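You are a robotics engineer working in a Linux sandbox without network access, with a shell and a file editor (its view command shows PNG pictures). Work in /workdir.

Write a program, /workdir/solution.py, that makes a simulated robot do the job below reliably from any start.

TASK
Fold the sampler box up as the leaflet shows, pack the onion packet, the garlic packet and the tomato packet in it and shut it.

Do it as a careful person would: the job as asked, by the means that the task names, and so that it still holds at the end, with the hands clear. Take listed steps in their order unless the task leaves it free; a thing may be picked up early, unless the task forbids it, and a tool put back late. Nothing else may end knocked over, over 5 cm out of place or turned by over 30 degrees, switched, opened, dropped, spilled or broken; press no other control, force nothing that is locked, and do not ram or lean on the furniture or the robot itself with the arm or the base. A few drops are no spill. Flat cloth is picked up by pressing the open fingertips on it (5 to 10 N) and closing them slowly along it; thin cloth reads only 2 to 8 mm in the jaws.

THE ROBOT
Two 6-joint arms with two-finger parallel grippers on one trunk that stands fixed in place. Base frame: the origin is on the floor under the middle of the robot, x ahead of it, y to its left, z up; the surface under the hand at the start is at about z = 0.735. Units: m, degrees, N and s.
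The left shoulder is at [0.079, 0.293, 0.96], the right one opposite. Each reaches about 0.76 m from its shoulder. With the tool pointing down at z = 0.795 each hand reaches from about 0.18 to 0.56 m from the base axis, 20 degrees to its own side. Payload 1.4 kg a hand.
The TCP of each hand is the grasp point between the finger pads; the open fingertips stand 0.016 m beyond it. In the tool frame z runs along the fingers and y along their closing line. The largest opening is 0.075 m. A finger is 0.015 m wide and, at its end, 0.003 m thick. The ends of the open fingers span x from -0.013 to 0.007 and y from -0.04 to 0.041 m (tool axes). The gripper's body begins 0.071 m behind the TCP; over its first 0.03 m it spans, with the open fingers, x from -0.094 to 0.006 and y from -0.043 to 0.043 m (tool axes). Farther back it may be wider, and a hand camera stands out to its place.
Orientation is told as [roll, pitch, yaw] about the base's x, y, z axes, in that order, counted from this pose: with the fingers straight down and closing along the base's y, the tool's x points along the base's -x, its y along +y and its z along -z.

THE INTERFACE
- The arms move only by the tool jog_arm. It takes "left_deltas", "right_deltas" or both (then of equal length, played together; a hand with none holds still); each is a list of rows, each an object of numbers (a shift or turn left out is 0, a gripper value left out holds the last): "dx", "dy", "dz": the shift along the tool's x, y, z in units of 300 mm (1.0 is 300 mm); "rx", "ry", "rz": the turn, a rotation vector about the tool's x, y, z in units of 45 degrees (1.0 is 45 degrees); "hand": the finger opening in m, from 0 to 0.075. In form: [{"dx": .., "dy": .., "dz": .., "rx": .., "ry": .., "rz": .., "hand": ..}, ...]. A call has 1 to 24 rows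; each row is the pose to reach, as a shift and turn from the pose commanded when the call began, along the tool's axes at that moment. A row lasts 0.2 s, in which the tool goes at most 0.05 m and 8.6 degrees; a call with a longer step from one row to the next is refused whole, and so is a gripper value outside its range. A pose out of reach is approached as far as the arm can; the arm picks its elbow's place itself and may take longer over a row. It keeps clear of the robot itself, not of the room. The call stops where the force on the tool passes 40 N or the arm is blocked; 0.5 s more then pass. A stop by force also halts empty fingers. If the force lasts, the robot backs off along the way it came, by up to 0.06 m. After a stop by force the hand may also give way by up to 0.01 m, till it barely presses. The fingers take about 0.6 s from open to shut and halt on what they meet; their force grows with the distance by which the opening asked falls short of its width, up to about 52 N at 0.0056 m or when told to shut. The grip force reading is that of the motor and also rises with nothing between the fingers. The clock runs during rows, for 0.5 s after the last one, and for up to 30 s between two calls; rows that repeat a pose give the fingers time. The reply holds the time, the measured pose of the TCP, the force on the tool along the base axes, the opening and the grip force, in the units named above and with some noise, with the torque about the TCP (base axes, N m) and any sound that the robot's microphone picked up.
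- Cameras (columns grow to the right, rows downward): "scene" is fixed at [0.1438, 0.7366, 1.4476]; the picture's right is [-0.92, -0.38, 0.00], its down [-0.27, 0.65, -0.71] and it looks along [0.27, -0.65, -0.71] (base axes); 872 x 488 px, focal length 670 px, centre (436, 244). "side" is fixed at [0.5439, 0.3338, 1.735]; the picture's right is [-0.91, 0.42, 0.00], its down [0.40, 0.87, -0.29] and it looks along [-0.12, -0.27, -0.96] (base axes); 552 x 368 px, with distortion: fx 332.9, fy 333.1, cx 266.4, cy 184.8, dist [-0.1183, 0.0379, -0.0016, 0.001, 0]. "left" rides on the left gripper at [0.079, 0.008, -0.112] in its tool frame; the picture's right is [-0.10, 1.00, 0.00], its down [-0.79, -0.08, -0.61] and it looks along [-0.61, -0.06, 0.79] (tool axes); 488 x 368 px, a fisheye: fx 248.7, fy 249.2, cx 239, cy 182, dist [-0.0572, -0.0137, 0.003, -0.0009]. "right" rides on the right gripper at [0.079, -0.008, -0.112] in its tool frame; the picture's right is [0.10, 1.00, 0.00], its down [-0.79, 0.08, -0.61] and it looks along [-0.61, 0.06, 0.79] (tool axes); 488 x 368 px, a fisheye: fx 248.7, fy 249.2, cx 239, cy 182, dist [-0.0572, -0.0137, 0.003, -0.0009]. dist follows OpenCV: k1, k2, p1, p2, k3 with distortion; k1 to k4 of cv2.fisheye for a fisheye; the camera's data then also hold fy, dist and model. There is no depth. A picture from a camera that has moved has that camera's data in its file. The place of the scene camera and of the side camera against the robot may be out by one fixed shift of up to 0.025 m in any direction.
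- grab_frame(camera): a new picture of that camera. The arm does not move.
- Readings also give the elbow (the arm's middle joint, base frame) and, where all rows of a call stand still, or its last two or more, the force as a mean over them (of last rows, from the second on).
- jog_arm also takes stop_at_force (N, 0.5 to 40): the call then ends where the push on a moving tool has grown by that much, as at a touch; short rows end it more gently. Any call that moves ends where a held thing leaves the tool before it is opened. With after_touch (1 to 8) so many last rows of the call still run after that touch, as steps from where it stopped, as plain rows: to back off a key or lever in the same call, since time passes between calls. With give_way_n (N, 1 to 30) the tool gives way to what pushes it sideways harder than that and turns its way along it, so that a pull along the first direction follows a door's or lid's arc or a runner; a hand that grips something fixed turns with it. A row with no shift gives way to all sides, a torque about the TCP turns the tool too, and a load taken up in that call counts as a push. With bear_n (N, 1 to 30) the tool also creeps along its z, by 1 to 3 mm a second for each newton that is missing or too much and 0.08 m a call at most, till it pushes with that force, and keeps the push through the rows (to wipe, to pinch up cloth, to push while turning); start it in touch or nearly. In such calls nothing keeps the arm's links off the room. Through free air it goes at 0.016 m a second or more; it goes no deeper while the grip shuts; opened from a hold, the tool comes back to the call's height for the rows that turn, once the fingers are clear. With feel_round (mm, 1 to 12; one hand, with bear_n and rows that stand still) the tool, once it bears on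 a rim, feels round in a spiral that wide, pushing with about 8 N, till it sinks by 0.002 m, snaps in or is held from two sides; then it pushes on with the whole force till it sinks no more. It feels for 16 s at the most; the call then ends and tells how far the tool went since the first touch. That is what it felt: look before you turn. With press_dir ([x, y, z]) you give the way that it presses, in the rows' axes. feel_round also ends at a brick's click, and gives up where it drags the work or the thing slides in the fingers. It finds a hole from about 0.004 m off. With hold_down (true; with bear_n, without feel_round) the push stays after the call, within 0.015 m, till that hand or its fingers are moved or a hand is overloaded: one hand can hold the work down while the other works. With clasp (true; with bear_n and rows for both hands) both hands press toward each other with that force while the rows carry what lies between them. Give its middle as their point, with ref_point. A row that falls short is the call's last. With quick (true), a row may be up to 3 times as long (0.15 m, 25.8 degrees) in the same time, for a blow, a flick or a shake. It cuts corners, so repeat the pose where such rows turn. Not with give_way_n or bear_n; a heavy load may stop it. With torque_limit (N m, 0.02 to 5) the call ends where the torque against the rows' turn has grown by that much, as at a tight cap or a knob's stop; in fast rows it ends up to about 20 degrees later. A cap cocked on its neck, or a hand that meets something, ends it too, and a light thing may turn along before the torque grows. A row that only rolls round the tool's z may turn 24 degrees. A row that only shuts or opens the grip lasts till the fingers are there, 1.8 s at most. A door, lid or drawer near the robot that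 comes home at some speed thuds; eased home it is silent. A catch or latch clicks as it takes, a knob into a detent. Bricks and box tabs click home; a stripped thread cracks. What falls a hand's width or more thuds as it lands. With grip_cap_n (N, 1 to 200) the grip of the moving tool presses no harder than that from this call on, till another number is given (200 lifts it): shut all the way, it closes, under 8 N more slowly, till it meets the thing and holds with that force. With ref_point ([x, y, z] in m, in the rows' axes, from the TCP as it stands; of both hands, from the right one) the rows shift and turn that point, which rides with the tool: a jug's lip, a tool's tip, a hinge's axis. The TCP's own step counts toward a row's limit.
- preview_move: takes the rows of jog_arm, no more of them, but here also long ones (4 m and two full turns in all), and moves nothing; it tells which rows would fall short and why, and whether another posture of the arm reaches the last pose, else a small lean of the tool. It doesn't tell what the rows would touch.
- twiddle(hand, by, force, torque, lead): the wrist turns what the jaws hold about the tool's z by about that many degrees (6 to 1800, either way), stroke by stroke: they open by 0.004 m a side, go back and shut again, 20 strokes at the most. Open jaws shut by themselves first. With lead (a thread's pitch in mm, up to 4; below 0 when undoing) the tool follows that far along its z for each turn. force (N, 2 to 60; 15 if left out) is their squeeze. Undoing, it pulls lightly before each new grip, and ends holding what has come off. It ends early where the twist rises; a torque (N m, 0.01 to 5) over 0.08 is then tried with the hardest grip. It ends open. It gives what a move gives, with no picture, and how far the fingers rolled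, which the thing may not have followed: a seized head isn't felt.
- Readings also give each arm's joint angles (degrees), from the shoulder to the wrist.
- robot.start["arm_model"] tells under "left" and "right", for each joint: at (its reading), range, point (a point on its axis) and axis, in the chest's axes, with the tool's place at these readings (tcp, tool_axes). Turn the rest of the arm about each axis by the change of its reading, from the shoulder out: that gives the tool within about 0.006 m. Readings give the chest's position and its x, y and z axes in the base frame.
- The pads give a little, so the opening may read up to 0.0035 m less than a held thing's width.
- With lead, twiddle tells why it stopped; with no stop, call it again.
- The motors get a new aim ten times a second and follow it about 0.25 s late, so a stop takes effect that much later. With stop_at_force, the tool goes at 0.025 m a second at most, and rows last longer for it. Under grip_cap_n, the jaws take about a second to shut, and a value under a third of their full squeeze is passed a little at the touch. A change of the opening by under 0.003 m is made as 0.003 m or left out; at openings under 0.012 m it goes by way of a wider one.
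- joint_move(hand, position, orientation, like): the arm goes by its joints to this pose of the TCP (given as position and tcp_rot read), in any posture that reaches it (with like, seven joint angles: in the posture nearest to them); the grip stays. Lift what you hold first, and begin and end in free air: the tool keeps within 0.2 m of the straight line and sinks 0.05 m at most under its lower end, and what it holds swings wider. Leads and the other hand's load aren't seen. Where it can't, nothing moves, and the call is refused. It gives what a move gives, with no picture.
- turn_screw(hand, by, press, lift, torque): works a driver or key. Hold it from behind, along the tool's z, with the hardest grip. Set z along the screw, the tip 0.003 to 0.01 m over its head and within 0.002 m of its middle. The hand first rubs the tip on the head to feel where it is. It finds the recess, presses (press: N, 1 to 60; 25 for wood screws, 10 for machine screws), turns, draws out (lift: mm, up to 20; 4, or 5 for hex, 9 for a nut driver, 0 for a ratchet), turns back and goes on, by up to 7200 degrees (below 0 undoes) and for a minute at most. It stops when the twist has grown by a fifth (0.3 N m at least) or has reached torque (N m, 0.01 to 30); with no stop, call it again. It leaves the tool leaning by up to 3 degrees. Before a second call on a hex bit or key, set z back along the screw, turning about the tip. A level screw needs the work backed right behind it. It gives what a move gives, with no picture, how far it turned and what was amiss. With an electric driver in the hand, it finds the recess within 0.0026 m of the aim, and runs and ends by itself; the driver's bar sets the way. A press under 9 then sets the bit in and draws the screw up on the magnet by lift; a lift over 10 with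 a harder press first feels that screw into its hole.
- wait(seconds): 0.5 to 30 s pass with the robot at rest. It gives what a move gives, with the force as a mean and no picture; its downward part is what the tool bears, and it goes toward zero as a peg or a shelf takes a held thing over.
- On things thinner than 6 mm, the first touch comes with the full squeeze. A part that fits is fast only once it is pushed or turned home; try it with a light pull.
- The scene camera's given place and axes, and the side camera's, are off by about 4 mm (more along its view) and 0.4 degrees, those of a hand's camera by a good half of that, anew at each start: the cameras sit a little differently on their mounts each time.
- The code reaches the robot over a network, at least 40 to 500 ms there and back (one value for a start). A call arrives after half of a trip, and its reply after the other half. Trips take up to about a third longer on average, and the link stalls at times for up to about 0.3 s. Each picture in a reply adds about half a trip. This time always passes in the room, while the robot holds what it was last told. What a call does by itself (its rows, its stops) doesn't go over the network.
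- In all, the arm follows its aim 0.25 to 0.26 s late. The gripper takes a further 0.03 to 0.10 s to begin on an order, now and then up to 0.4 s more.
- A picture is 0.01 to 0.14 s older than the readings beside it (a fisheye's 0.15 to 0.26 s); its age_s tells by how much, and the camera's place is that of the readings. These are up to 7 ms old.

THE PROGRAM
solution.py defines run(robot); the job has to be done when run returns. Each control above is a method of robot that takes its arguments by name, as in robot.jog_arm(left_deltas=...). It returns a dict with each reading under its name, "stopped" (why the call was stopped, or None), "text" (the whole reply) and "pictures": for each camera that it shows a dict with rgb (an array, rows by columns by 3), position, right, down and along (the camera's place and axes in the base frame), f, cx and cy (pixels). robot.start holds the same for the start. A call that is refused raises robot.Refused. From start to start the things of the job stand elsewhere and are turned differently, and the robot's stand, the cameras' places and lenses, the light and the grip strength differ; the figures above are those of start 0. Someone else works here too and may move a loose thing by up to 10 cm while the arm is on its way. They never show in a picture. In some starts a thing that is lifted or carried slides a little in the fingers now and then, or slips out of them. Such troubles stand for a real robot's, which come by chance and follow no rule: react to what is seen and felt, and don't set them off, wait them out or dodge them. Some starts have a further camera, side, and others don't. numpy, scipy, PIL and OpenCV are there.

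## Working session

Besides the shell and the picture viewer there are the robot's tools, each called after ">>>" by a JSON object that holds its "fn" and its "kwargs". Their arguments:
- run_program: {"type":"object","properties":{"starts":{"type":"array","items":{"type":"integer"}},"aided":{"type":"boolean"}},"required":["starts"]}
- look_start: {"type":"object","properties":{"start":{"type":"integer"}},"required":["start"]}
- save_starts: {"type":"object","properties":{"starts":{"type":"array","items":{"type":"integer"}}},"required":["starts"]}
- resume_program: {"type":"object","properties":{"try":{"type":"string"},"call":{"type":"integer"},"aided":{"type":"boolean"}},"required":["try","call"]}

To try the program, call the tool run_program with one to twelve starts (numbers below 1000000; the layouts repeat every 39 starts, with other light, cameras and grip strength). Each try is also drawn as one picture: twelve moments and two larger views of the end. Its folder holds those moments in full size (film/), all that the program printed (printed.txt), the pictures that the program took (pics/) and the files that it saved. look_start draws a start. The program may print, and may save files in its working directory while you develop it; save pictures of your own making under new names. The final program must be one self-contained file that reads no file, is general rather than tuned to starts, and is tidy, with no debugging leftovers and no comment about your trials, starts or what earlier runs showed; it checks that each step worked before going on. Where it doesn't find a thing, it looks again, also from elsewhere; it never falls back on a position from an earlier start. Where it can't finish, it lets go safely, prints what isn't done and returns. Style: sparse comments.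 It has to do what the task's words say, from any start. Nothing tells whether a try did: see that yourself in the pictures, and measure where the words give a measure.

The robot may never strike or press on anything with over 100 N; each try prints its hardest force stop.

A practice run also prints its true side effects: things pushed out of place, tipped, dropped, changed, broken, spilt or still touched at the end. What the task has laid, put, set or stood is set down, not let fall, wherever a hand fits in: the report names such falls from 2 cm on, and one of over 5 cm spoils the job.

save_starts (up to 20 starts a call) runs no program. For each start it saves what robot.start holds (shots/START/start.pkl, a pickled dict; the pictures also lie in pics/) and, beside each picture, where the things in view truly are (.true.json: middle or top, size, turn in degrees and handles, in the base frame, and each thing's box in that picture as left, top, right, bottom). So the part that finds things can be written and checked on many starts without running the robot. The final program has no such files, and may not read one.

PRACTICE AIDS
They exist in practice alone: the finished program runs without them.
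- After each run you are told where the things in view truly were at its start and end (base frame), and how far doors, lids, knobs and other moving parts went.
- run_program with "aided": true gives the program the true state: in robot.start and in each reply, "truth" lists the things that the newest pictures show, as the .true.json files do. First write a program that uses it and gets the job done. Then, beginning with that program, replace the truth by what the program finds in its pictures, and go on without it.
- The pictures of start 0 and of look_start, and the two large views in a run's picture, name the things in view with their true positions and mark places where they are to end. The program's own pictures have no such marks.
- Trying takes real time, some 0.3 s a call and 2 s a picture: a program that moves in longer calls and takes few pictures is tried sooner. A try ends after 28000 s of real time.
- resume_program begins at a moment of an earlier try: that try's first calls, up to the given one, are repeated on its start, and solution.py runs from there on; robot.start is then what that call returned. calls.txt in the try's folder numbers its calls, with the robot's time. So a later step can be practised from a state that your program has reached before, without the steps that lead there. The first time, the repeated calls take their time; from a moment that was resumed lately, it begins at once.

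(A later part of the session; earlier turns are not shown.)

```bash
cd /workdir/dev; cat e_job.py devlib.py x3.py off.py mk.sh last.sh
```

```text
# ---------------------------------------------------------------- the job

def other(hand):
    return HANDS[1 - HANDS.index(hand)]


def facing(arm, point):
    """Axes over a point with y toward the arm's foot and z up."""
    y = unit(np.r_[arm.points[0, :2] - point[:2], 0])
    return pose(np.column_stack([np.cross(y, EZ), y, EZ]), point)


class Crew:
    """Both hands at the table: where things are, and how the arms get about between them."""

    def __init__(self, robot):
        self.rig = Rig(robot)
        self.arms = self.rig.arms
        self.box = None
        self.parks = {h: pose(rot(EZ, s * 5) @ DOWN, (0.3, s * 0.33, TABLE + 0.24)) for h, s in zip(HANDS, (1, -1))}

    def room_for(self, hand, T, jaw, box=None):
        """Clearance of a hand in free air, from the table's things and from the card."""
        spare, spheres = limb(self.arms[hand], T, jaw)
        low = np.minimum((spheres[..., 9:, :] @ [0, 0, 1, -1]).min(-1) - TABLE - 0.03, (spare - 3) / 800)
        return low if self.box is None else np.minimum(low, hand_off_card(box or self.box, T, jaw) - 0.008)

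    def travel(self, speed=0.25, **goals):
        """Bring hands to Ways in free air, round each other and over the card."""
        stations, jaws = [], []
        for h, arm in self.arms.items():
            way = goals.get(h) or Way(arm.goal, arm.jaw)
            via = [shifted(T, 0.09 * EZ) for T in (arm.goal, way.T)] + [self.parks[h]]
            q, spare, _ = posture(arm, np.array(via))
            end, ok = arm.joints_for(way.T, posture(arm, way.T)[0])
            if not ok or arm.room(end) < 0:
                raise Trouble('the %s arm cannot reach %s' % (h, np.round(way.T[:3, 3], 3)))
            stations.append([arm.q_goal, end] + [v - arm.offset for v in q[spare > 0]])
            jaws.append(max(arm.jaw, way.jaw))
        legs = {}

        def leg(k, i, j):
            if (k, i, j) not in legs:
                arm = self.arms[HANDS[k]]
                T = np.array([arm.fk(q + arm.offset) for q in np.linspace(stations[k][i], stations[k][j], 14)])
                room = self.room_for(HANDS[k], T, jaws[k])
                legs[k, i, j] = limb(arm, T, jaws[k])[1], room.min() >= min(0, room[0], room[-1]) - 0.002
            return legs[k, i, j]
        queue, done = [(0, [(0, 0)])], set()
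        while queue:
            cost, route = heapq.heappop(queue)
            if route[-1] in done:
                continue
            if len(route) > 1:
                (A, free_a), (B, free_b) = (leg(k, route[-2][k], route[-1][k]) for k in (0, 1))
                between = apart(A, B)
                if not (free_a and free_b and between.min() >= min(0.03, between[0], between[-1]) - 0.003):
                    continue
            if route[-1] == (1, 1):
                break
            done.add(route[-1])
            for node in np.ndindex(len(stations[0]), len(stations[1])):
                length = [np.abs(stations[k][node[k]] - stations[k][route[-1][k]]).max() for k in (0, 1)]
                heapq.heappush(queue, (cost + 0.1 + max(length) + 0.2 * sum(length), route + [node]))
        else:
            raise Trouble('no clear way for the arms')
        steps = {h: [] for h in HANDS}
        for a, b in zip(route, route[1:]):
            span = max(np.abs((stations[k][b[k]] - stations[k][a[k]]) * [0.5, 0.5, 0.4, 0.3, 0.3, 0.3]).max() for k in (0, 1))
            s = np.linspace(0, 1, int(span / speed * 7) + 3)[1:]
            for k, h in enumerate(HANDS):
                jaw = goals[h].jaw if h in goals else self.arms[h].jaw
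                steps[h] += [(stations[k][a[k]] + (stations[k][b[k]] - stations[k][a[k]]) * u, jaw, np.zeros(6))
                             for u in s + 0.6 * s * (1 - s) * (2 * s - 1)]
        self.rig.follow(steps)

    def viewpoint(self, hand, point, roll=0, height=0.17, lean=(0, 0), avoid=None):
        """A pose in easy reach from which a hand's camera has the point well in its picture."""
        arm = self.arms[hand]
        frame = facing(arm, point)
        options = []
        for back in np.arange(0, 0.4, 0.02):
            for out in (0, 12, 24):
                R = leaning(frame, 90 + roll, lean[0] + out, lean[1])
                T = pose(R, point + height * EZ + (back + 0.3 * height - 0.03) * frame[:3, 1])
                options.append((back + out / 300, T))
        T = np.array([T for _, T in options])
        spare, spheres = limb(arm, T, 0.075)
        score = np.minimum(spare, 12) / 20 - [c for c, _ in options] + 10 * np.minimum(self.room_for(hand, T, 0.075), 0)
        if avoid is not None:
            score += 20 * np.minimum(apart(spheres, avoid) - 0.05, 0)
        return Way(T[score.argmax()], 0.075)

    def survey(self):
        """Find the blank, and take from views of it how the arms and cameras truly stand."""
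        rig = self.rig
        for h, arm in self.arms.items():
            rig.jump(h, shifted(arm.tool, 0.01 * EZ))
        near = [rig.picture(h) for h in HANDS]
        self.travel(**{h: Way(self.parks[h], 0.075) for h in HANDS})
        cams = [rig.picture(c) for c in rig.cameras]
        box, score = locate(near + cams, Box.lying(0.4, 0.1, 0), range(-180, 180, 6), 0.6)
        self.box = box
        middle = carry(box.T, mm(0, 50, 0))
        for h in HANDS:
            for roll, height, lean in ((0, 0.2, (0, 0)), (70, 0.13, (5, 15)), (-70, 0.13, (5, -15)), (0, 0.11, (20, 0))):
                park = self.parks[other(h)]
                view = self.viewpoint(h, middle, roll, height, lean, limb(self.arms[other(h)], park, 0.075)[1])
                self.travel(**{h: view, other(h): Way(park, 0.075)})
                cams.append(rig.picture(h))
        box, _ = fit(cams, box, reaches=(24, 16, 10, 6, 4, 3, 2, 2), sway=(0.0015, 0.005), arms=list(self.arms.values()))
        rig.places = {c: cam.T for c, cam in zip(rig.cameras, cams)}
        self.box = box
        return cams

    def look(self, loose=(), hands=HANDS):
        cams = [self.rig.picture(c) for c in (*hands, 'scene')]
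        self.box, agree = fit(cams, self.box, loose, reaches=(16, 10, 6, 4, 3, 2))
        return cams

    def holds(self, hand, box, panel, spots):
        """Poses in which a hand can press the card down at one of the spots, with their costs."""
        poses, costs = [], []
        for cost, spot in spots:
            point = carry(box.frames[panel], mm(*spot, 1.5))
            frame = facing(self.arms[hand], point)
            for roll in (0, -45, 45, -90, 90):
                for out in (-12, 5, 20, 35):
                    for side in (0, -25, 25):
                        poses.append(standing(leaning(frame, 90 + roll, out, side), point))
                        costs.append(cost + (np.hypot(out, side) / 75) ** 2 + abs(roll) / 2000)
        return np.array(poses), np.array(costs)

    def choose(self, strokes, panel, spots, down, touch, banned=(), hands=HANDS):
        """The stroke, the hand for it and the other hand's hold on the card that leave most room."""
        best, states = (-np.inf,), [w.box for w in strokes[0][1][::4] + strokes[0][1][-1:]]
        for hand in hands:
            arm, helper = self.arms[hand], self.arms[other(hand)]
            H, costs = self.holds(other(hand), states[0], panel, spots)
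            spare = np.minimum(limb(helper, H, 0)[0], limb(helper, pose(p=0.07 * EZ) @ H, 0)[0] + 3)
            H, worth = H[spare > 4], (-costs - np.maximum(1 - spare / 20, 0) ** 2)[spare > 4]
            for box in states:
                clear = hand_off_card(box, H, 0, touch=[panel])
                worth = np.where(clear < 0.006, -np.inf, worth - np.maximum(1 - clear / 0.025, 0) ** 2 / 3)
            keep = [i for i in np.argsort(-worth)[:160] if np.isfinite(worth[i]) and all(gap(H[i], T)[0] > 0.003 for T in banned)]
            if not keep:
                continue
            H, worth = H[keep], worth[keep]
            spare, pressed = limb(helper, np.array([commanded(helper, Way(T, 0, -1.15 * down * EZ)) for T in H]), 0)
            worth, spheres = np.where(spare > 3, worth, -np.inf), limb(helper, H, 0)[1]
            ranked = []
            for cost, ways in strokes:
                spare = limb(arm, np.array([w.T for w in ways] + [ways[0].back(0.07).T]), ways[0].jaw)[0].min()
                if spare > 4 and all(gap(ways[0].T, T)[0] > 0.003 for T in banned):
                    ranked.append((-cost - max(1 - spare / 25, 0) ** 2, ways))
            for value, ways in sorted(ranked, key=lambda r: -r[0]):
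                if value + worth.max() < best[0]:
                    break
                clear = min(hand_off_card(w.box, w.T, w.jaw, touch=touch) for w in ways[::2])
                if clear < 0.002:
                    continue
                between = 1
                for w in ways[::3] + ways[-1:]:
                    spare, worker = limb(arm, commanded(arm, w), w.jaw)
                    between = np.minimum(between, apart(worker, pressed)) if spare > 3 else 0 * worth
                    between = np.minimum(between, apart(limb(arm, w.T, w.jaw)[1], spheres))
                total = np.where(between > 0.015, worth - np.maximum(1 - between / 0.05, 0) ** 2, -np.inf)
                total += value - max(1 - clear / 0.012, 0) ** 2
                if total.max() > best[0]:
                    best = (total.max(), hand, ways, Way(H[total.argmax()], 0, -down * EZ))
        return best

    def engage(self, strokes, panel, spots, down, touch, hands=HANDS):
        """Pin the card with one hand and bring the other to the start of a stroke. `strokes` makes them for a box."""
        banned = []
        for _ in range(6):
            planned = self.box
            choice = self.choose(strokes(planned), panel, spots, down, touch, banned, hands)
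            if len(choice) == 1:
                break
            _, hand, ways, hold = choice
            self.travel(**{hand: ways[0].back(0.07), other(hand): hold.back(0.07)})
            self.look(hands=[hand])
            d, a = gap(planned.T, self.box.T)
            if d + a / 300 > 0.02:
                continue
            D = self.box.T @ inv(planned.T)
            ways, hold = [w.but(T=D @ w.T, box=Box(self.box.T, w.box.angles)) for w in ways], hold.but(T=D @ hold.T)
            if not self.rig.allowed(**{hand: ways, other(hand): [hold.but(force=hold.force - w.force * [0.4, 0.4, 0]) for w in ways]}):
                banned += [ways[0].T if len(banned) % 2 else hold.T]
                continue
            self.hand, self.hold = hand, hold
            self.rig.move(0.1, **{hand: [ways[0].back(0.02)], other(hand): [hold.back(0.007)]})
            self.rig.move(0.08, **{other(hand): [hold.but(force=-3 * EZ, speed=0.015), hold]})
            return ways
        raise Trouble('no way to set both hands to the %s' % touch[0])

    def push(self, ways, speed=0.06):
        """Follow Ways with the working hand while the other holds; gives how far its point is off the last."""
        holds = [self.hold.but(force=self.hold.force - w.force * [0.4, 0.4, 0]) for w in ways]
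        self.rig.move(speed, **{self.hand: ways, other(self.hand): holds})
        return carry(self.arms[self.hand].tool, ways[-1].at) - carry(ways[-1].T, ways[-1].at)

    def leave(self, ways):
        self.push(ways, 0.1)
        self.rig.move(0.12, **{self.hand: [ways[-1].back(0.03), ways[-1].back(0.07)],
                               other(self.hand): [self.hold.free(), self.hold.back(0.07)]})

    def recover(self):
        """Lift both hands off whatever they touch, and make sure of their commanded poses."""
        for h, arm in self.arms.items():
            for rise in (0.03, 0.05):
                try:
                    if arm.tool[2, 3] < TABLE + 0.13:
                        self.rig.move(0.08, **{h: [Way(arm.tool, arm.jaw).back(rise)]})
                except Trouble:
                    pass
        for h, arm in self.arms.items():
            if not arm.synced:
                self.rig.jump(h, shifted(arm.tool, 0.01 * EZ))


import pickle,builtins,time
SHORT={'left side':'LS','right side':'RS','left back ear':'LB','right back ear':'RB','left front ear':'LF','right front ear':'RF','front wall':'F','wall top':'T','inner wall':'I','back wall':'B','lid':'L','left lid wing':'LW','right lid wing':'RW','lid flap':'P'}
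TRUTH={}
I=lambda v:','.join(str(int(round(x))) for x in v)
def tangles(): return {n:TRUTH['sampler box '+n]['now'] for n in SHORT if 'sampler box '+n in TRUTH}
def tbox():
    t=TRUTH['sampler box'];return Box.lying(*t['centre'][:2],t['yaw'],{**dict.fromkeys(SHORT,0.),**tangles()})
def astr(a): return ' '.join(f'{SHORT[k]}{round(v)}' for k,v in a.items() if abs(v)>=1)
def show(rig,tag,hands=HANDS):
    b=TRUTH.get('sampler box')
    print(tag,astr(tangles()),'|',b and I(list(np.array(b['centre'])*1000)+[b['yaw'],b['tilt']]),*['%s e%s'%(h[0].upper(),I((rig.arms[h].tool-rig.arms[h].goal)[:3,3]*1000)) for h in hands])
LOG=[];CAMS=[]
_take=Rig.take
def take(self,reply):
    r=_take(self,reply)
    TRUTH.update({t['name']:t for t in reply.get('truth',[])})
    LOG.append(dict(r={k:v for k,v in reply.items() if k not in('pictures',)},arms={h:dict(q=a.q,qc=a.q_cmd,qg=a.q_goal,way=a.way,w=a.wrench,tool=a.tool,goal=a.goal) for h,a in self.arms.items()}))
    return r
Rig.take=take
_picture=Rig.picture
def picture(self,camera):
    c=_picture(self,camera)
    CAMS.append(dict(name=camera,T=c.T.copy(),links=c.links,mount=getattr(c,'mount',None),truth=dict(TRUTH),t=self.reply['t']))
    return c
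Rig.picture=picture
LOGF=open('log.txt','w')
def print(*a,**k):
    builtins.print(*a,file=LOGF,flush=True,**k)
def run(robot):
    import traceback
    np.set_printoptions(precision=1,suppress=True,linewidth=200)
    TRUTH.update({t['name']:t for t in robot.start.get('truth',[])})
    try: main(robot)
    except Exception: print(traceback.format_exc()[-900:])
    finally: pickle.dump((dict(robot.start,pictures=None),LOG,CAMS),open('log.pkl','wb'))
def raise_strokes(box,name,spots,top,yaws=(0,180),outs=(5,)):
    C=box.crease(name);out=[]
    for yaw in yaws:
        for o in (outs if yaw in (0,180) else (0,)):
            for side in (0,-25,25):
                for spot in spots:
                    out.append(((side/75)**2+abs(spot)*2+(0 if yaw in (0,180) else .1),raise_panel(box,name,leaning(C,yaw,o,side),spot,top)))
    return out
def ear_strokes(box,name):
    out=[];s=SIDES[name.split()[0]];f=-1 if 'front' in name else 1
    for yaw in range(0,360,45):
        for o in (0,-20,20):
            for lean in (15,28):
                w=turn_ear(box,name,leaning(box.T,yaw,o,s*lean),leaning(box.T,yaw,o,0),152)
                h=max(carry(x.T,x.at)[2] for x in w[2:5])-TABLE
                if h<.022: out.append(((np.hypot(o,lean)/100)**2+h*10,w))
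    return out
grid=lambda xs,ys:[(0,(x,y)) for x in xs for y in ys]
_engage=Crew.engage
def engage(crew,*a,**k):
    ways=_engage(crew,*a,**k);Rb=crew.box.T[:3,:3]
    print('>',a[4][0],crew.hand,'z',I(ways[0].T[:3,2]@Rb*100),'x',I(ways[0].T[:3,0]@Rb*100),'hold',I(carry(inv(crew.box.T)@crew.hold.T,TIP)*1000),'err',I((crew.box.place-tbox().place)*[1e3,1e3,1]) if TRUTH else '','t',crew.rig.reply['t'])
    return ways
Crew.engage=engage
def resume(robot):
    crew=Crew(robot);d=pickle.load(open('/workdir/dev/state.pkl','rb')) if 0 else STATE
    for h,arm in crew.arms.items(): arm.offset,arm.seat=np.array(d[h][0]),np.array(d[h][1]);crew.rig.jump(h,shifted(arm.tool,.01*EZ))
    crew.rig.places={k:np.array(v) for k,v in d['places'].items()};crew.box=Box.lying(*d['place'],d['angles'])
    return crew
def mark(crew,tag):
    d={h:(a.offset.tolist(),a.seat.tolist()) for h,a in crew.arms.items()};d.update(places={k:v.tolist() for k,v in crew.rig.places.items()},place=crew.box.place.tolist(),angles={k:float(v) for k,v in crew.box.angles.items()})
    open('state_%s.py'%tag,'w').write('STATE=%r\n'%d);print('mark',tag,'t',crew.rig.reply['t'])
def lift(crew,n,panel,spots,top,along):
    rig=crew.rig
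    ways=crew.engage(lambda b:raise_strokes(b.bent({n:0}),n,along,top),panel,spots,22,[n]);C=crew.box.crease(n)
    for k in range(5):
        e0=crew.push(ways[:4])@C[:3,:3];e=crew.push(ways[4:9])@C[:3,:3];print('  pass',I(e0*1e3),I(e*1e3),round(tangles().get(n,-1)))
        if e[1]>-.012 and k: break
        crew.push([ways[8].free(),ways[8].free(C[:3,1]*.03),ways[0].free(C[:3,1]*.005)],.1)
    else: crew.leave([ways[0]]);return
    e=crew.push(ways[9:14]);print('  mid',I(e@C[:3,:3]*1e3),round(tangles().get(n,-1)))
    e=crew.push(ways[14:]);w=ways[-1];m=unit(w.force)
    for k in range(2):
        print('  top',I(e@C[:3,:3]*1e3),'along %.1f F %.1f'%(e@m*1e3,np.linalg.norm(w.force)),astr(tangles()))
        w=w.but(force=w.force-m*(e@m)*150);crew.push([w]);rig.rest(2);e=carry(rig.arms[crew.hand].tool,w.at)-carry(w.T,w.at)
    crew.leave([w.free() for w in ways[:8:-3]]+[ways[10].free(C[:3,1]*.015)]);show(rig,'  left',[]);crew.box=crew.box.bent(tangles())
def ear(crew,n):
    rig=crew.rig
    ways=crew.engage(lambda b:ear_strokes(b,n),'floor',grid((-60,0,60),(-40,0,40)),16,[n])
    e=crew.push(ways[:8]);print('  mid',I(e*1e3),astr(tangles()));e=crew.push(ways[8:]);print('  top',I(e*1e3),astr(tangles()));rig.rest(5)
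    crew.leave([w.free() for w in ways[:4:-2]]);show(rig,'  left',[]);crew.box=crew.box.bent(tangles())
def main(robot):
    crew=Crew(robot);rig=crew.rig
    crew.survey();print('survey',(crew.box.place-tbox().place)*[1e3,1e3,1])
    for side,s in SIDES.items(): lift(crew,side+' side','floor',grid((-s*60,-s*20),(-35,0,35)),143,(0,-.035,.035))
    mark(crew,'sides')
    for n in NAMES:
        if 'ear' in n and crew.box.angles[PANELS[n].parent]>60: ear(crew,n)
    crew.look();mark(crew,'ears')
import sys,os,glob,json,pickle,time
sys.path.insert(0,'/workdir')
for _f in sorted(glob.glob('/workdir/dev/[a-g]_*.py')): exec(compile(open(_f).read(),_f,'exec'))
from rect import truth
np.set_printoptions(precision=1,suppress=True,linewidth=180)
def start(i): return pickle.load(open(f'/workdir/shots/{i}/start.pkl','rb'))
def draw(cam,box,s=1.5):
    im=cv2.resize(cam.rgb,None,fx=s,fy=s);e=Edges(cam,box);o,st,cl=e.search(1.5)
    for u,f,x in zip(e.u,e.free,st): cv2.circle(im,tuple(((u+.5)*s).astype(int)),1,((0,255,0) if f else (0,200,255)) if x>.5 else (255,0,0),-1)
    return im
def sheet(ims,cols,name='/workdir/pics/r.png'):
    H=min(i.shape[0] for i in ims);ims=[cv2.resize(i,(i.shape[1]*H//i.shape[0],H),interpolation=cv2.INTER_AREA) for i in ims]
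    rows=[np.hstack(ims[i:i+cols]) for i in range(0,len(ims),cols)];W=max(r.shape[1] for r in rows)
    cv2.imwrite(name,np.vstack([np.pad(r,((0,0),(0,W-r.shape[1]),(0,0))) for r in rows])[...,::-1])
def loadpic(f):
    d=json.load(open(f[:-4]+'.json'));d['rgb']=cv2.imread(f)[...,::-1].copy();return d
def runcams(d):
    """cameras of a run, as they were made in it"""
    st,LOG,CAMS=pickle.load(open(d+'/log.pkl','rb'));fs=[f for f in sorted(glob.glob(d+'/pics/*.png')) if not os.path.basename(f).startswith('000_')]
    arms={h:Arm(h,st) for h in HANDS};out=[]
    for f,c in zip(fs,CAMS):
        e=[e for e in LOG if e['r']['t']<=c['t']][-1]
        for a in arms.values(): a.read(e['r'])
        cam=Camera(loadpic(f),arms.get(c['name']));cam.links=c['links'];cam.info=c;cam.file=f;out.append(cam)
    return arms,out
def truebox(th):
    t=th['sampler box'];return Box.lying(*t['centre'][:2],t['yaw'],{n:th.get('sampler box '+n,{}).get('now',0.) for n in NAMES[1:]})
#!/bin/bash
cd /workdir/dev; cat [a-g]_*.py devlib.py "$@" > ../solution.py; python3 -m py_compile ../solution.py && rm -rf ../__pycache__
ls -d /workdir/runs/* | tail -${1:-1} | head -1
```

```bash
cd /workdir/dev; cat x4.py x5.py; ls ../runs ../pics ../runs/019_start4 ; cat ../runs/019_start4/log.txt; cat ../shots/4/pics/*scene.true.json | head -c 5000
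```

```text
def main(robot):
    crew=Crew(robot);rig=crew.rig
    crew.survey();print('survey',(crew.box.place-tbox().place)*[1e3,1e3,1])
    for n,panel,spots in (('left side','floor',grid((60,20),(-35,0,35))),('right side','floor',grid((-60,-20),(-35,0,35))),('left lid wing','lid',grid((65,25),(160,190,220))),('right lid wing','lid',grid((-65,-25),(160,190,220))),('lid flap','lid',grid((-45,0,45),(125,150)))):
        b=crew.box;C=b.crease(n)
        for lean,side,N,sp in ((5,20,11,.06),(5,0,11,.06),(8,0,11,.06),(5,0,15,.06),(5,0,11,.15)):
            st=[(0,raise_panel(b,n,leaning(C,yaw,lean,sd),0,136,N,.075)[:8]) for yaw in (0,180) for sd in {side,-side}]
            x=crew.choose(st,b,panel,spots,[n])
            if len(x)<2: print(n,lean,side,'no plan');continue
            hand,ways,go,leave=engage(crew,x,22)
            out=[]
            for k in range(3):
                go(ways[:3]);e=(rig.arms[hand].tool-rig.arms[hand].goal)[:3,3]@C[:3,:3]*1000
                go(ways[3:8],sp);e2=(rig.arms[hand].tool-rig.arms[hand].goal)[:3,3]@C[:3,:3]*1000;a=tangles().get(n,-1)
                out.append(f'in {I(e)} up {I(e2)} a{a:.0f}')
                go([Way(ways[7].T,.075),Way(shifted(ways[7].T,C[:3,1]*.03),.075),Way(shifted(ways[0].T,EZ*.01),.075)],.1)
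                if a>20 or a<1: break
            leave();print(n,lean,side,N,sp,*out,sep=' | ');crew.box=crew.box.bent(tangles());crew.look();b=crew.box.bent({n:0});C=b.crease(n)
            if a>3: break
def rows_to(arm,Ts):
    out=[]
    for T in Ts:
        D=inv(arm.cmd)@T;out.append(dict(zip(('dx','dy','dz','rx','ry','rz'),np.r_[D[:3,3]/.3,logm(D[:3,:3])*4/np.pi].tolist())))
    return out
def main(robot):
    crew=Crew(robot);rig=crew.rig;R=rig.arms['right'];L=rig.arms['left']
    rig.jump('left',crew.parks['left']);rig.jump('right',pose(DOWN,(.32,-.1,.9)))
    rig.grip('left',0);rig.grip('right',0)
    res=[];rng=np.random.default_rng(0)
    def probe(Ts,kind):
        r=robot.preview_move(right_deltas=rows_to(R,Ts));res.append((kind,Ts,L.cmd,{k:v for k,v in r.items() if k not in('pictures','truth')}))
        return r
    for y in (-.1,.05):
        for z in (.75,.8,.88):
            for yaw in (0,45,90):
                Ts=[pose(rot(EZ,yaw)@DOWN,(x,y,z)) for x in np.linspace(.32,.09,24)]
                r=probe(Ts,'stand')
    print(res[0][3]);
    rig.jump('right',pose(DOWN,(.36,-.2,.85)))
    for k in range(6):
        rig.jump('left',pose(rot(EZ,rng.uniform(-90,40))@rot(EX,rng.uniform(-25,10))@rot(EY,rng.uniform(-20,10))@DOWN,(.36,.1,.8)))
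        for j in range(8):
            Rr=rot(EZ,rng.uniform(-40,110))@rot(EX,rng.uniform(-10,25))@rot(EY,rng.uniform(-20,10))@DOWN;x=rng.uniform(.3,.42)
            probe([pose(Rr,(x,y,.8)) for y in np.linspace(-.13,.1,24)],'hand')
    print(res[-1][3]['text'])
    pickle.dump(res,open('res.pkl','wb'))
    r=robot.jog_arm(right_deltas=rows_to(R,[pose(DOWN,(x,-.2,.85)) for x in np.linspace(.35,.1,12)]));print(r['text'],r['stopped'])
../pics:
leaf.png
m0.png
r.png
r2.png
templ.png

../runs:
003_start4
004_start4
005_start6
006_start4
007_start4
008_start4
009_start4
010_start4
011_start4
012_start4
013_start4
014_start26
015_start26
016_start26
017_start26
017_start36
018_start4
019_start4

../runs/019_start4:
calls.txt
film
film.png
log.pkl
log.txt
pics
printed.txt
solution.py
state_ears.py
state_sides.py
survey [ 5.3 -0.4  0.2]
> left side left z 9,0,-100 x 0,-100,0 hold 60,-35,3 err 4,-1,0 t 57.1
  pass -1,-5,-2 -4,-35,-2 6
  pass 0,-5,-2 0,-5,-3 44
  mid 0,2,1 86
  top 0,-1,2 along -1.2 F 4.0 LS135 LB-1 LF-1
  top 0,-1,2 along -0.6 F 4.2 LS136 LB-4 LF-4
  left LS80 | 377,166,736,-103,0
> right side right z -8,42,-90 x 4,91,42 hold -60,35,3 err 4,0,-1 t 101.8
  pass 4,-3,3 -1,-45,20 0
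  pass 2,-4,3 0,-46,21 0
  pass 2,-4,3 -2,-48,25 0
  pass 2,-5,3 -2,-48,23 0
  pass 4,-5,3 -1,-49,23 0
mark sides t 141.5
> left front ear left z 24,33,-91 x 97,-8,23 hold 60,0,4 err 5,0,0 t 156.5
  mid 6,-1,4 LS76 LF88
  top -2,2,-2 LS72 LF145
  left LS71 LF85 | 376,168,736,-104,0
> left back ear left z 47,0,-88 x 88,0,47 hold 60,-40,4 err 5,-1,0 t 184.0
  mid -3,0,-3 LS88 LB82 LF85
  top 13,0,0 LS82 LB129 LF85
  left LS79 LB76 LF85 | 374,171,736,-102,0
mark ears t 199.5
{"time_s": 0.0, "things": [{"name": "sampler box", "centre": [0.376, 0.166, 0.736], "size": [0.193, 0.138, 0.003], "yaw": -103.0, "tilt": 0, "foot_top_z": [0.735, 0.738], "box": [359, 268, 543, 405]}, {"name": "onion packet", "centre": [0.359, -0.12, 0.751], "size": [0.052, 0.088, 0.02], "yaw": -35.0, "tilt": 0, "foot_top_z": [0.741, 0.761], "box": [522, 196, 585, 228]}, {"name": "sampler box inside", "top": [0.378, 0.166, 0.738], "size": [0.166, 0.101], "yaw": -103.0}, {"name": "garlic packet", "centre": [0.433, -0.167, 0.751], "size": [0.052, 0.088, 0.02], "yaw": -32.0, "tilt": 0, "foot_top_z": [0.741, 0.761], "box": [494, 170, 552, 199]}, {"name": "tomato packet", "centre": [0.508, -0.213, 0.751], "size": [0.052, 0.088, 0.02], "yaw": -29.0, "tilt": 0, "foot_top_z": [0.741, 0.761], "box": [467, 151, 507, 173]}, {"name": "sampler box right front ear", "centre": [0.257, 0.07, 0.736], "handles": [[0.236, 0.08, 0.736]], "moves": "turns", "axis": [0.22, 0.98, 0.0], "pivot": [0.285, 0.063, 0.736], "now": -0.0, "shut_open": [90.0, 0.0], "box": [543, 298, 596, 338]}, {"name": "sampler box right side", "centre": [0.349, 0.049, 0.736], "moves": "turns", "axis": [-0.98, 0.22, 0.0], "pivot": [0.355, 0.072, 0.736], "now": 0.0, "shut_open": [90.0, 0.0], "box": [465, 255, 563, 315]}, {"name": "sampler box front wall",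 "centre": [0.286, 0.187, 0.736], "moves": "turns", "axis": [0.22, 0.98, 0.0], "pivot": [0.309, 0.182, 0.736], "now": -0.0, "shut_open": [90.0, 0.0], "box": [441, 316, 576, 431]}, {"name": "packet tray", "centre": [0.433, -0.167, 0.74], "size": [0.13, 0.29, 0.01], "yaw": -122.0, "tilt": 0, "foot_top_z": [0.735, 0.745], "box": [447, 148, 609, 252]}, {"name": "sampler box wall top", "centre": [0.259, 0.193, 0.736], "moves": "turns", "axis": [0.22, 0.98, 0.0], "pivot": [0.263, 0.192, 0.736], "now": -0.0, "shut_open": [90.0, 0.0], "box": [476, 335, 577, 432]}, {"name": "sampler box inner wall", "centre": [0.234, 0.199, 0.736], "handles": [[0.219, 0.202, 0.736]], "moves": "turns", "axis": [0.22, 0.98, 0.0], "pivot": [0.256, 0.194, 0.736], "now": -0.0, "shut_open": [90.0, 0.0], "box": [480, 338, 608, 456]}, {"name": "sampler box right back ear", "centre": [0.439, 0.029, 0.736], "handles": [[0.46, 0.029, 0.736]], "moves": "turns", "axis": [-0.22, -0.98, 0.0], "pivot": [0.413, 0.034, 0.736], "now": 0.0, "shut_open": [90.0, 0.0], "box": [439, 242, 485, 269]}, {"name": "sampler box back wall", "centre": [0.467, 0.146, 0.736], "moves": "turns", "axis": [-0.22, -0.98, 0.0], "pivot": [0.443, 0.151, 0.736], "now": -0.0, "shut_open": [90.0, 0.0], "box": [335, 254, 463, 342]}, {"name": "sampler box left front ear", "centre": [0.31, 0.304, 0.736], "handles": [[0.286, 0.3, 0.736]], "moves": "turns", "axis": [0.22, 0.98, 0.0], "pivot": [0.339, 0.299, 0.736], "now": -0.0, "shut_open": [90.0, 0.0], "box": [411, 405, 478, 457]}, {"name": "sampler box left side", "centre": [0.403, 0.284, 0.736], "moves": "turns", "axis": [0.98, -0.22, 0.0], "pivot": [0.397, 0.26, 0.736], "now": 0.0, "shut_open": [90.0, 0.0], "box": [331, 343, 439, 430]}, {"name": "sampler box left back ear", "centre": [0.493,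 0.263, 0.736], "handles": [[0.51, 0.249, 0.736]], "moves": "turns", "axis": [-0.22, -0.98, 0.0], "pivot": [0.467, 0.27, 0.736], "now": 0.0, "shut_open": [90.0, 0.0], "box": [311, 323, 359, 363]}]}
```

View /workdir/start0/pics/000_scene.png

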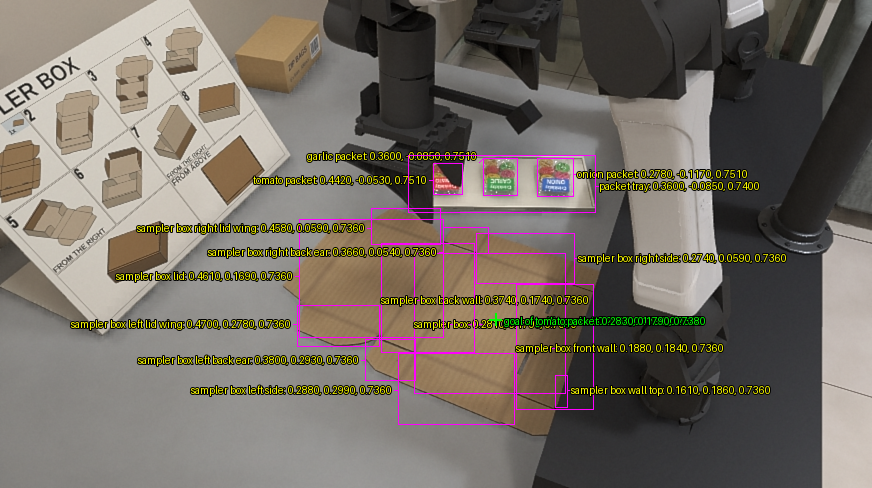

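View /workdir/pics/leaf.png

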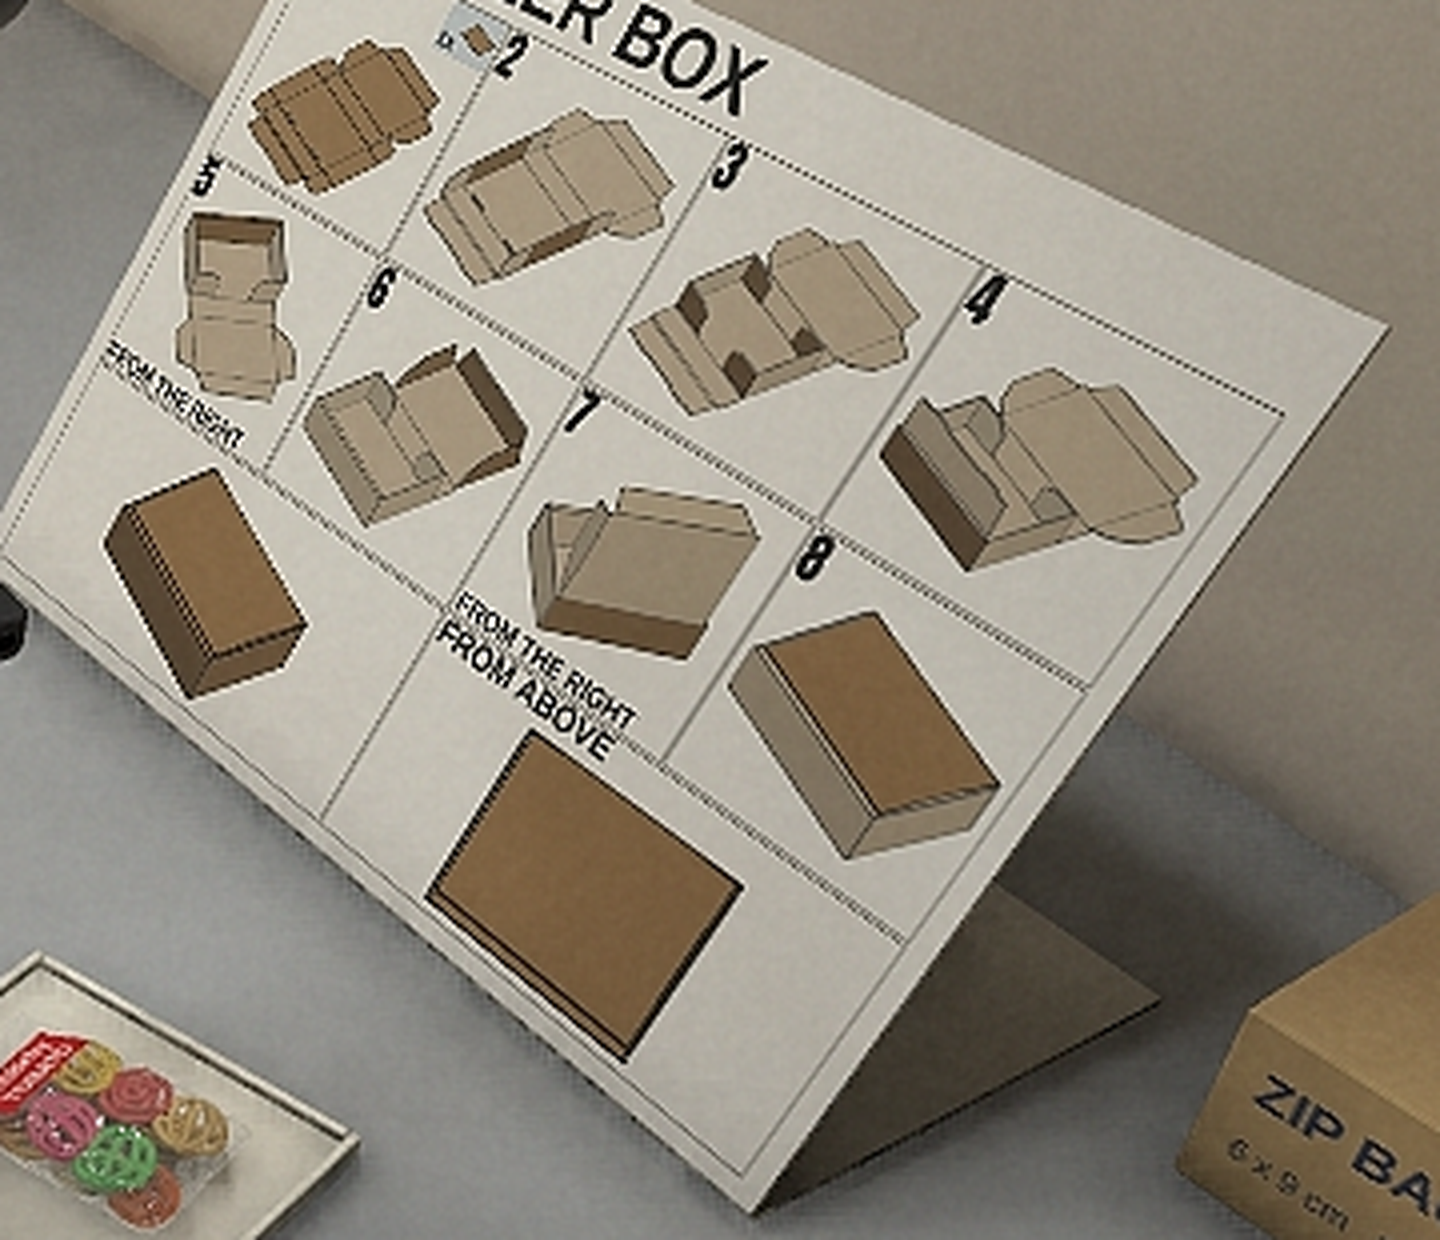

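View /workdir/runs/019_start4/film.png

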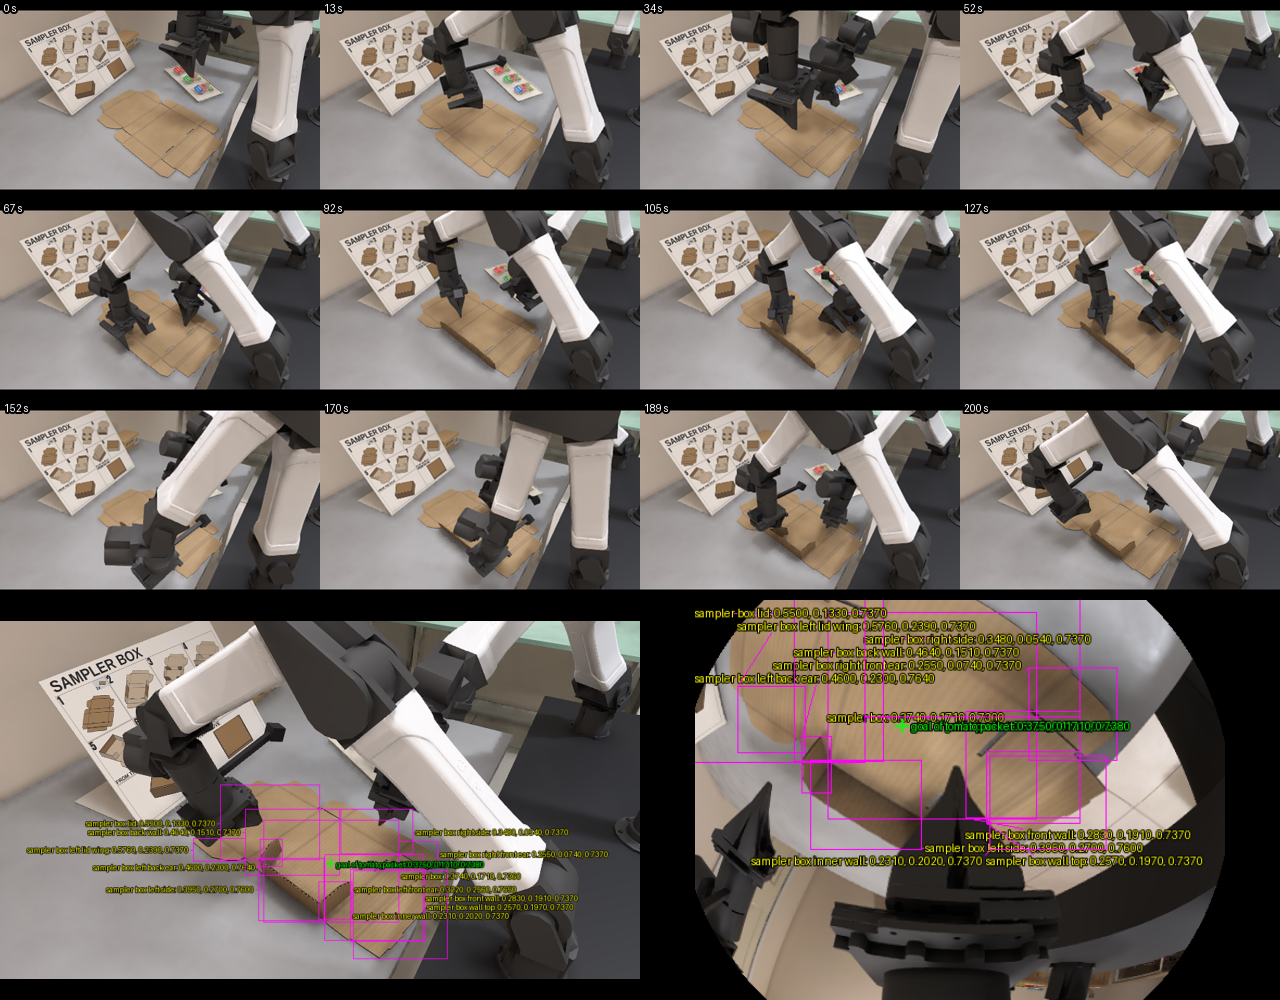

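```bash
cd /workdir/dev; cat lay.py; python3 lay.py; cat ../rect.py | head -30
```

```text
from off import *
ims=[]
names=set()
for i in range(39):
    th=truth(i);st=start(i);arms={h:Arm(h,st) for h in HANDS}
    cam=Camera(st['pictures']['scene']);S=230
    X,Y=np.meshgrid(np.arange(1.0,-.0,-1/S),np.arange(.65,-.6,-1/S),indexing='ij')
    u=cam.project(np.stack([X,Y,X*0+TABLE],-1)).astype(np.float32)
    im=cv2.remap(cam.rgb,u[...,0],u[...,1],cv2.INTER_AREA)
    px=lambda P:np.int32(np.stack([(.65-P[...,1])*S,(1.0-P[...,0])*S],-1))
    b=th['sampler box'];B=Box.lying(*b['centre'][:2],b['yaw'])
    for n in NAMES: cv2.polylines(im,[px(carry(B.frames[n],PANELS[n].V))],True,(255,255,0),1)
    t=th.get('packet tray')
    if t:
        V=carry(pose(rot(EZ,t['yaw']),t['centre']),np.array([[1,1,0],[1,-1,0],[-1,-1,0],[-1,1,0]])*np.array(t['size'])/2);cv2.polylines(im,[px(V)],True,(255,0,0),1)
    for y in (.3,-.3): cv2.circle(im,tuple(px(np.array([.06,y]))),int(.55*S),(0,255,0),1)
    cv2.putText(im,str(i),(3,14),0,.5,(255,255,255),1);ims.append(im);names|=set(th)
sheet(ims,7);print([n for n in names if 'sampler' not in n])
['tomato packet', 'garlic packet', 'packet tray', 'onion packet']
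import json,pickle,glob,numpy as np,cv2,sys
def proj(cam,P):
    P=np.asarray(P,float)-np.array(cam['position'])
    x=P@np.array(cam['right']);y=P@np.array(cam['down']);z=P@np.array(cam['along'])
    m=cam.get('model');fy=cam.get('fy',cam['f'])
    if m=='fisheye':
        r=np.hypot(x,y)+1e-12;t=np.arctan2(r,z);k=cam['dist']
        td=t*(1+k[0]*t**2+k[1]*t**4+k[2]*t**6+k[3]*t**8)
        u,v=x/r*td,y/r*td
    else:
        u,v=x/z,y/z
        if m=='radial':
            k1,k2,p1,p2,k3=cam['dist'];r2=u*u+v*v;g=1+k1*r2+k2*r2**2+k3*r2**3
            u,v=u*g+2*p1*u*v+p2*(r2+2*u*u),v*g+p1*(r2+2*v*v)+2*p2*u*v
    return np.stack([cam['f']*u+cam['cx'],fy*v+cam['cy']],-1)
def truth(i):
    th={}
    for f in glob.glob(f'/workdir/shots/{i}/pics/*.true.json'):
        for t in json.load(open(f))['things']: th[t['name']]=t
    return th
def rect(i,camn,s=3,z=0.738):
    st=pickle.load(open(f'/workdir/shots/{i}/start.pkl','rb'));cam=st['pictures'][camn]
    b=truth(i)['sampler box'];a=np.radians(b['yaw'])
    X,Y=np.meshgrid(np.arange(-180,180,1/s)/1000,np.arange(320,-210,-1/s)/1000)
    P=np.stack([b['centre'][0]+np.cos(a)*X-np.sin(a)*Y,b['centre'][1]+np.sin(a)*X+np.cos(a)*Y,X*0+z],-1)
    uv=proj(cam,P).astype(np.float32)
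    return cv2.remap(cam['rgb'],uv[...,0],uv[...,1],cv2.INTER_CUBIC)
if __name__=='__main__':
    ims=[rect(i,'scene',2) for i in (4,6)]
    cv2.imwrite('pics/r.png',np.hstack(ims)[...,::-1])
```

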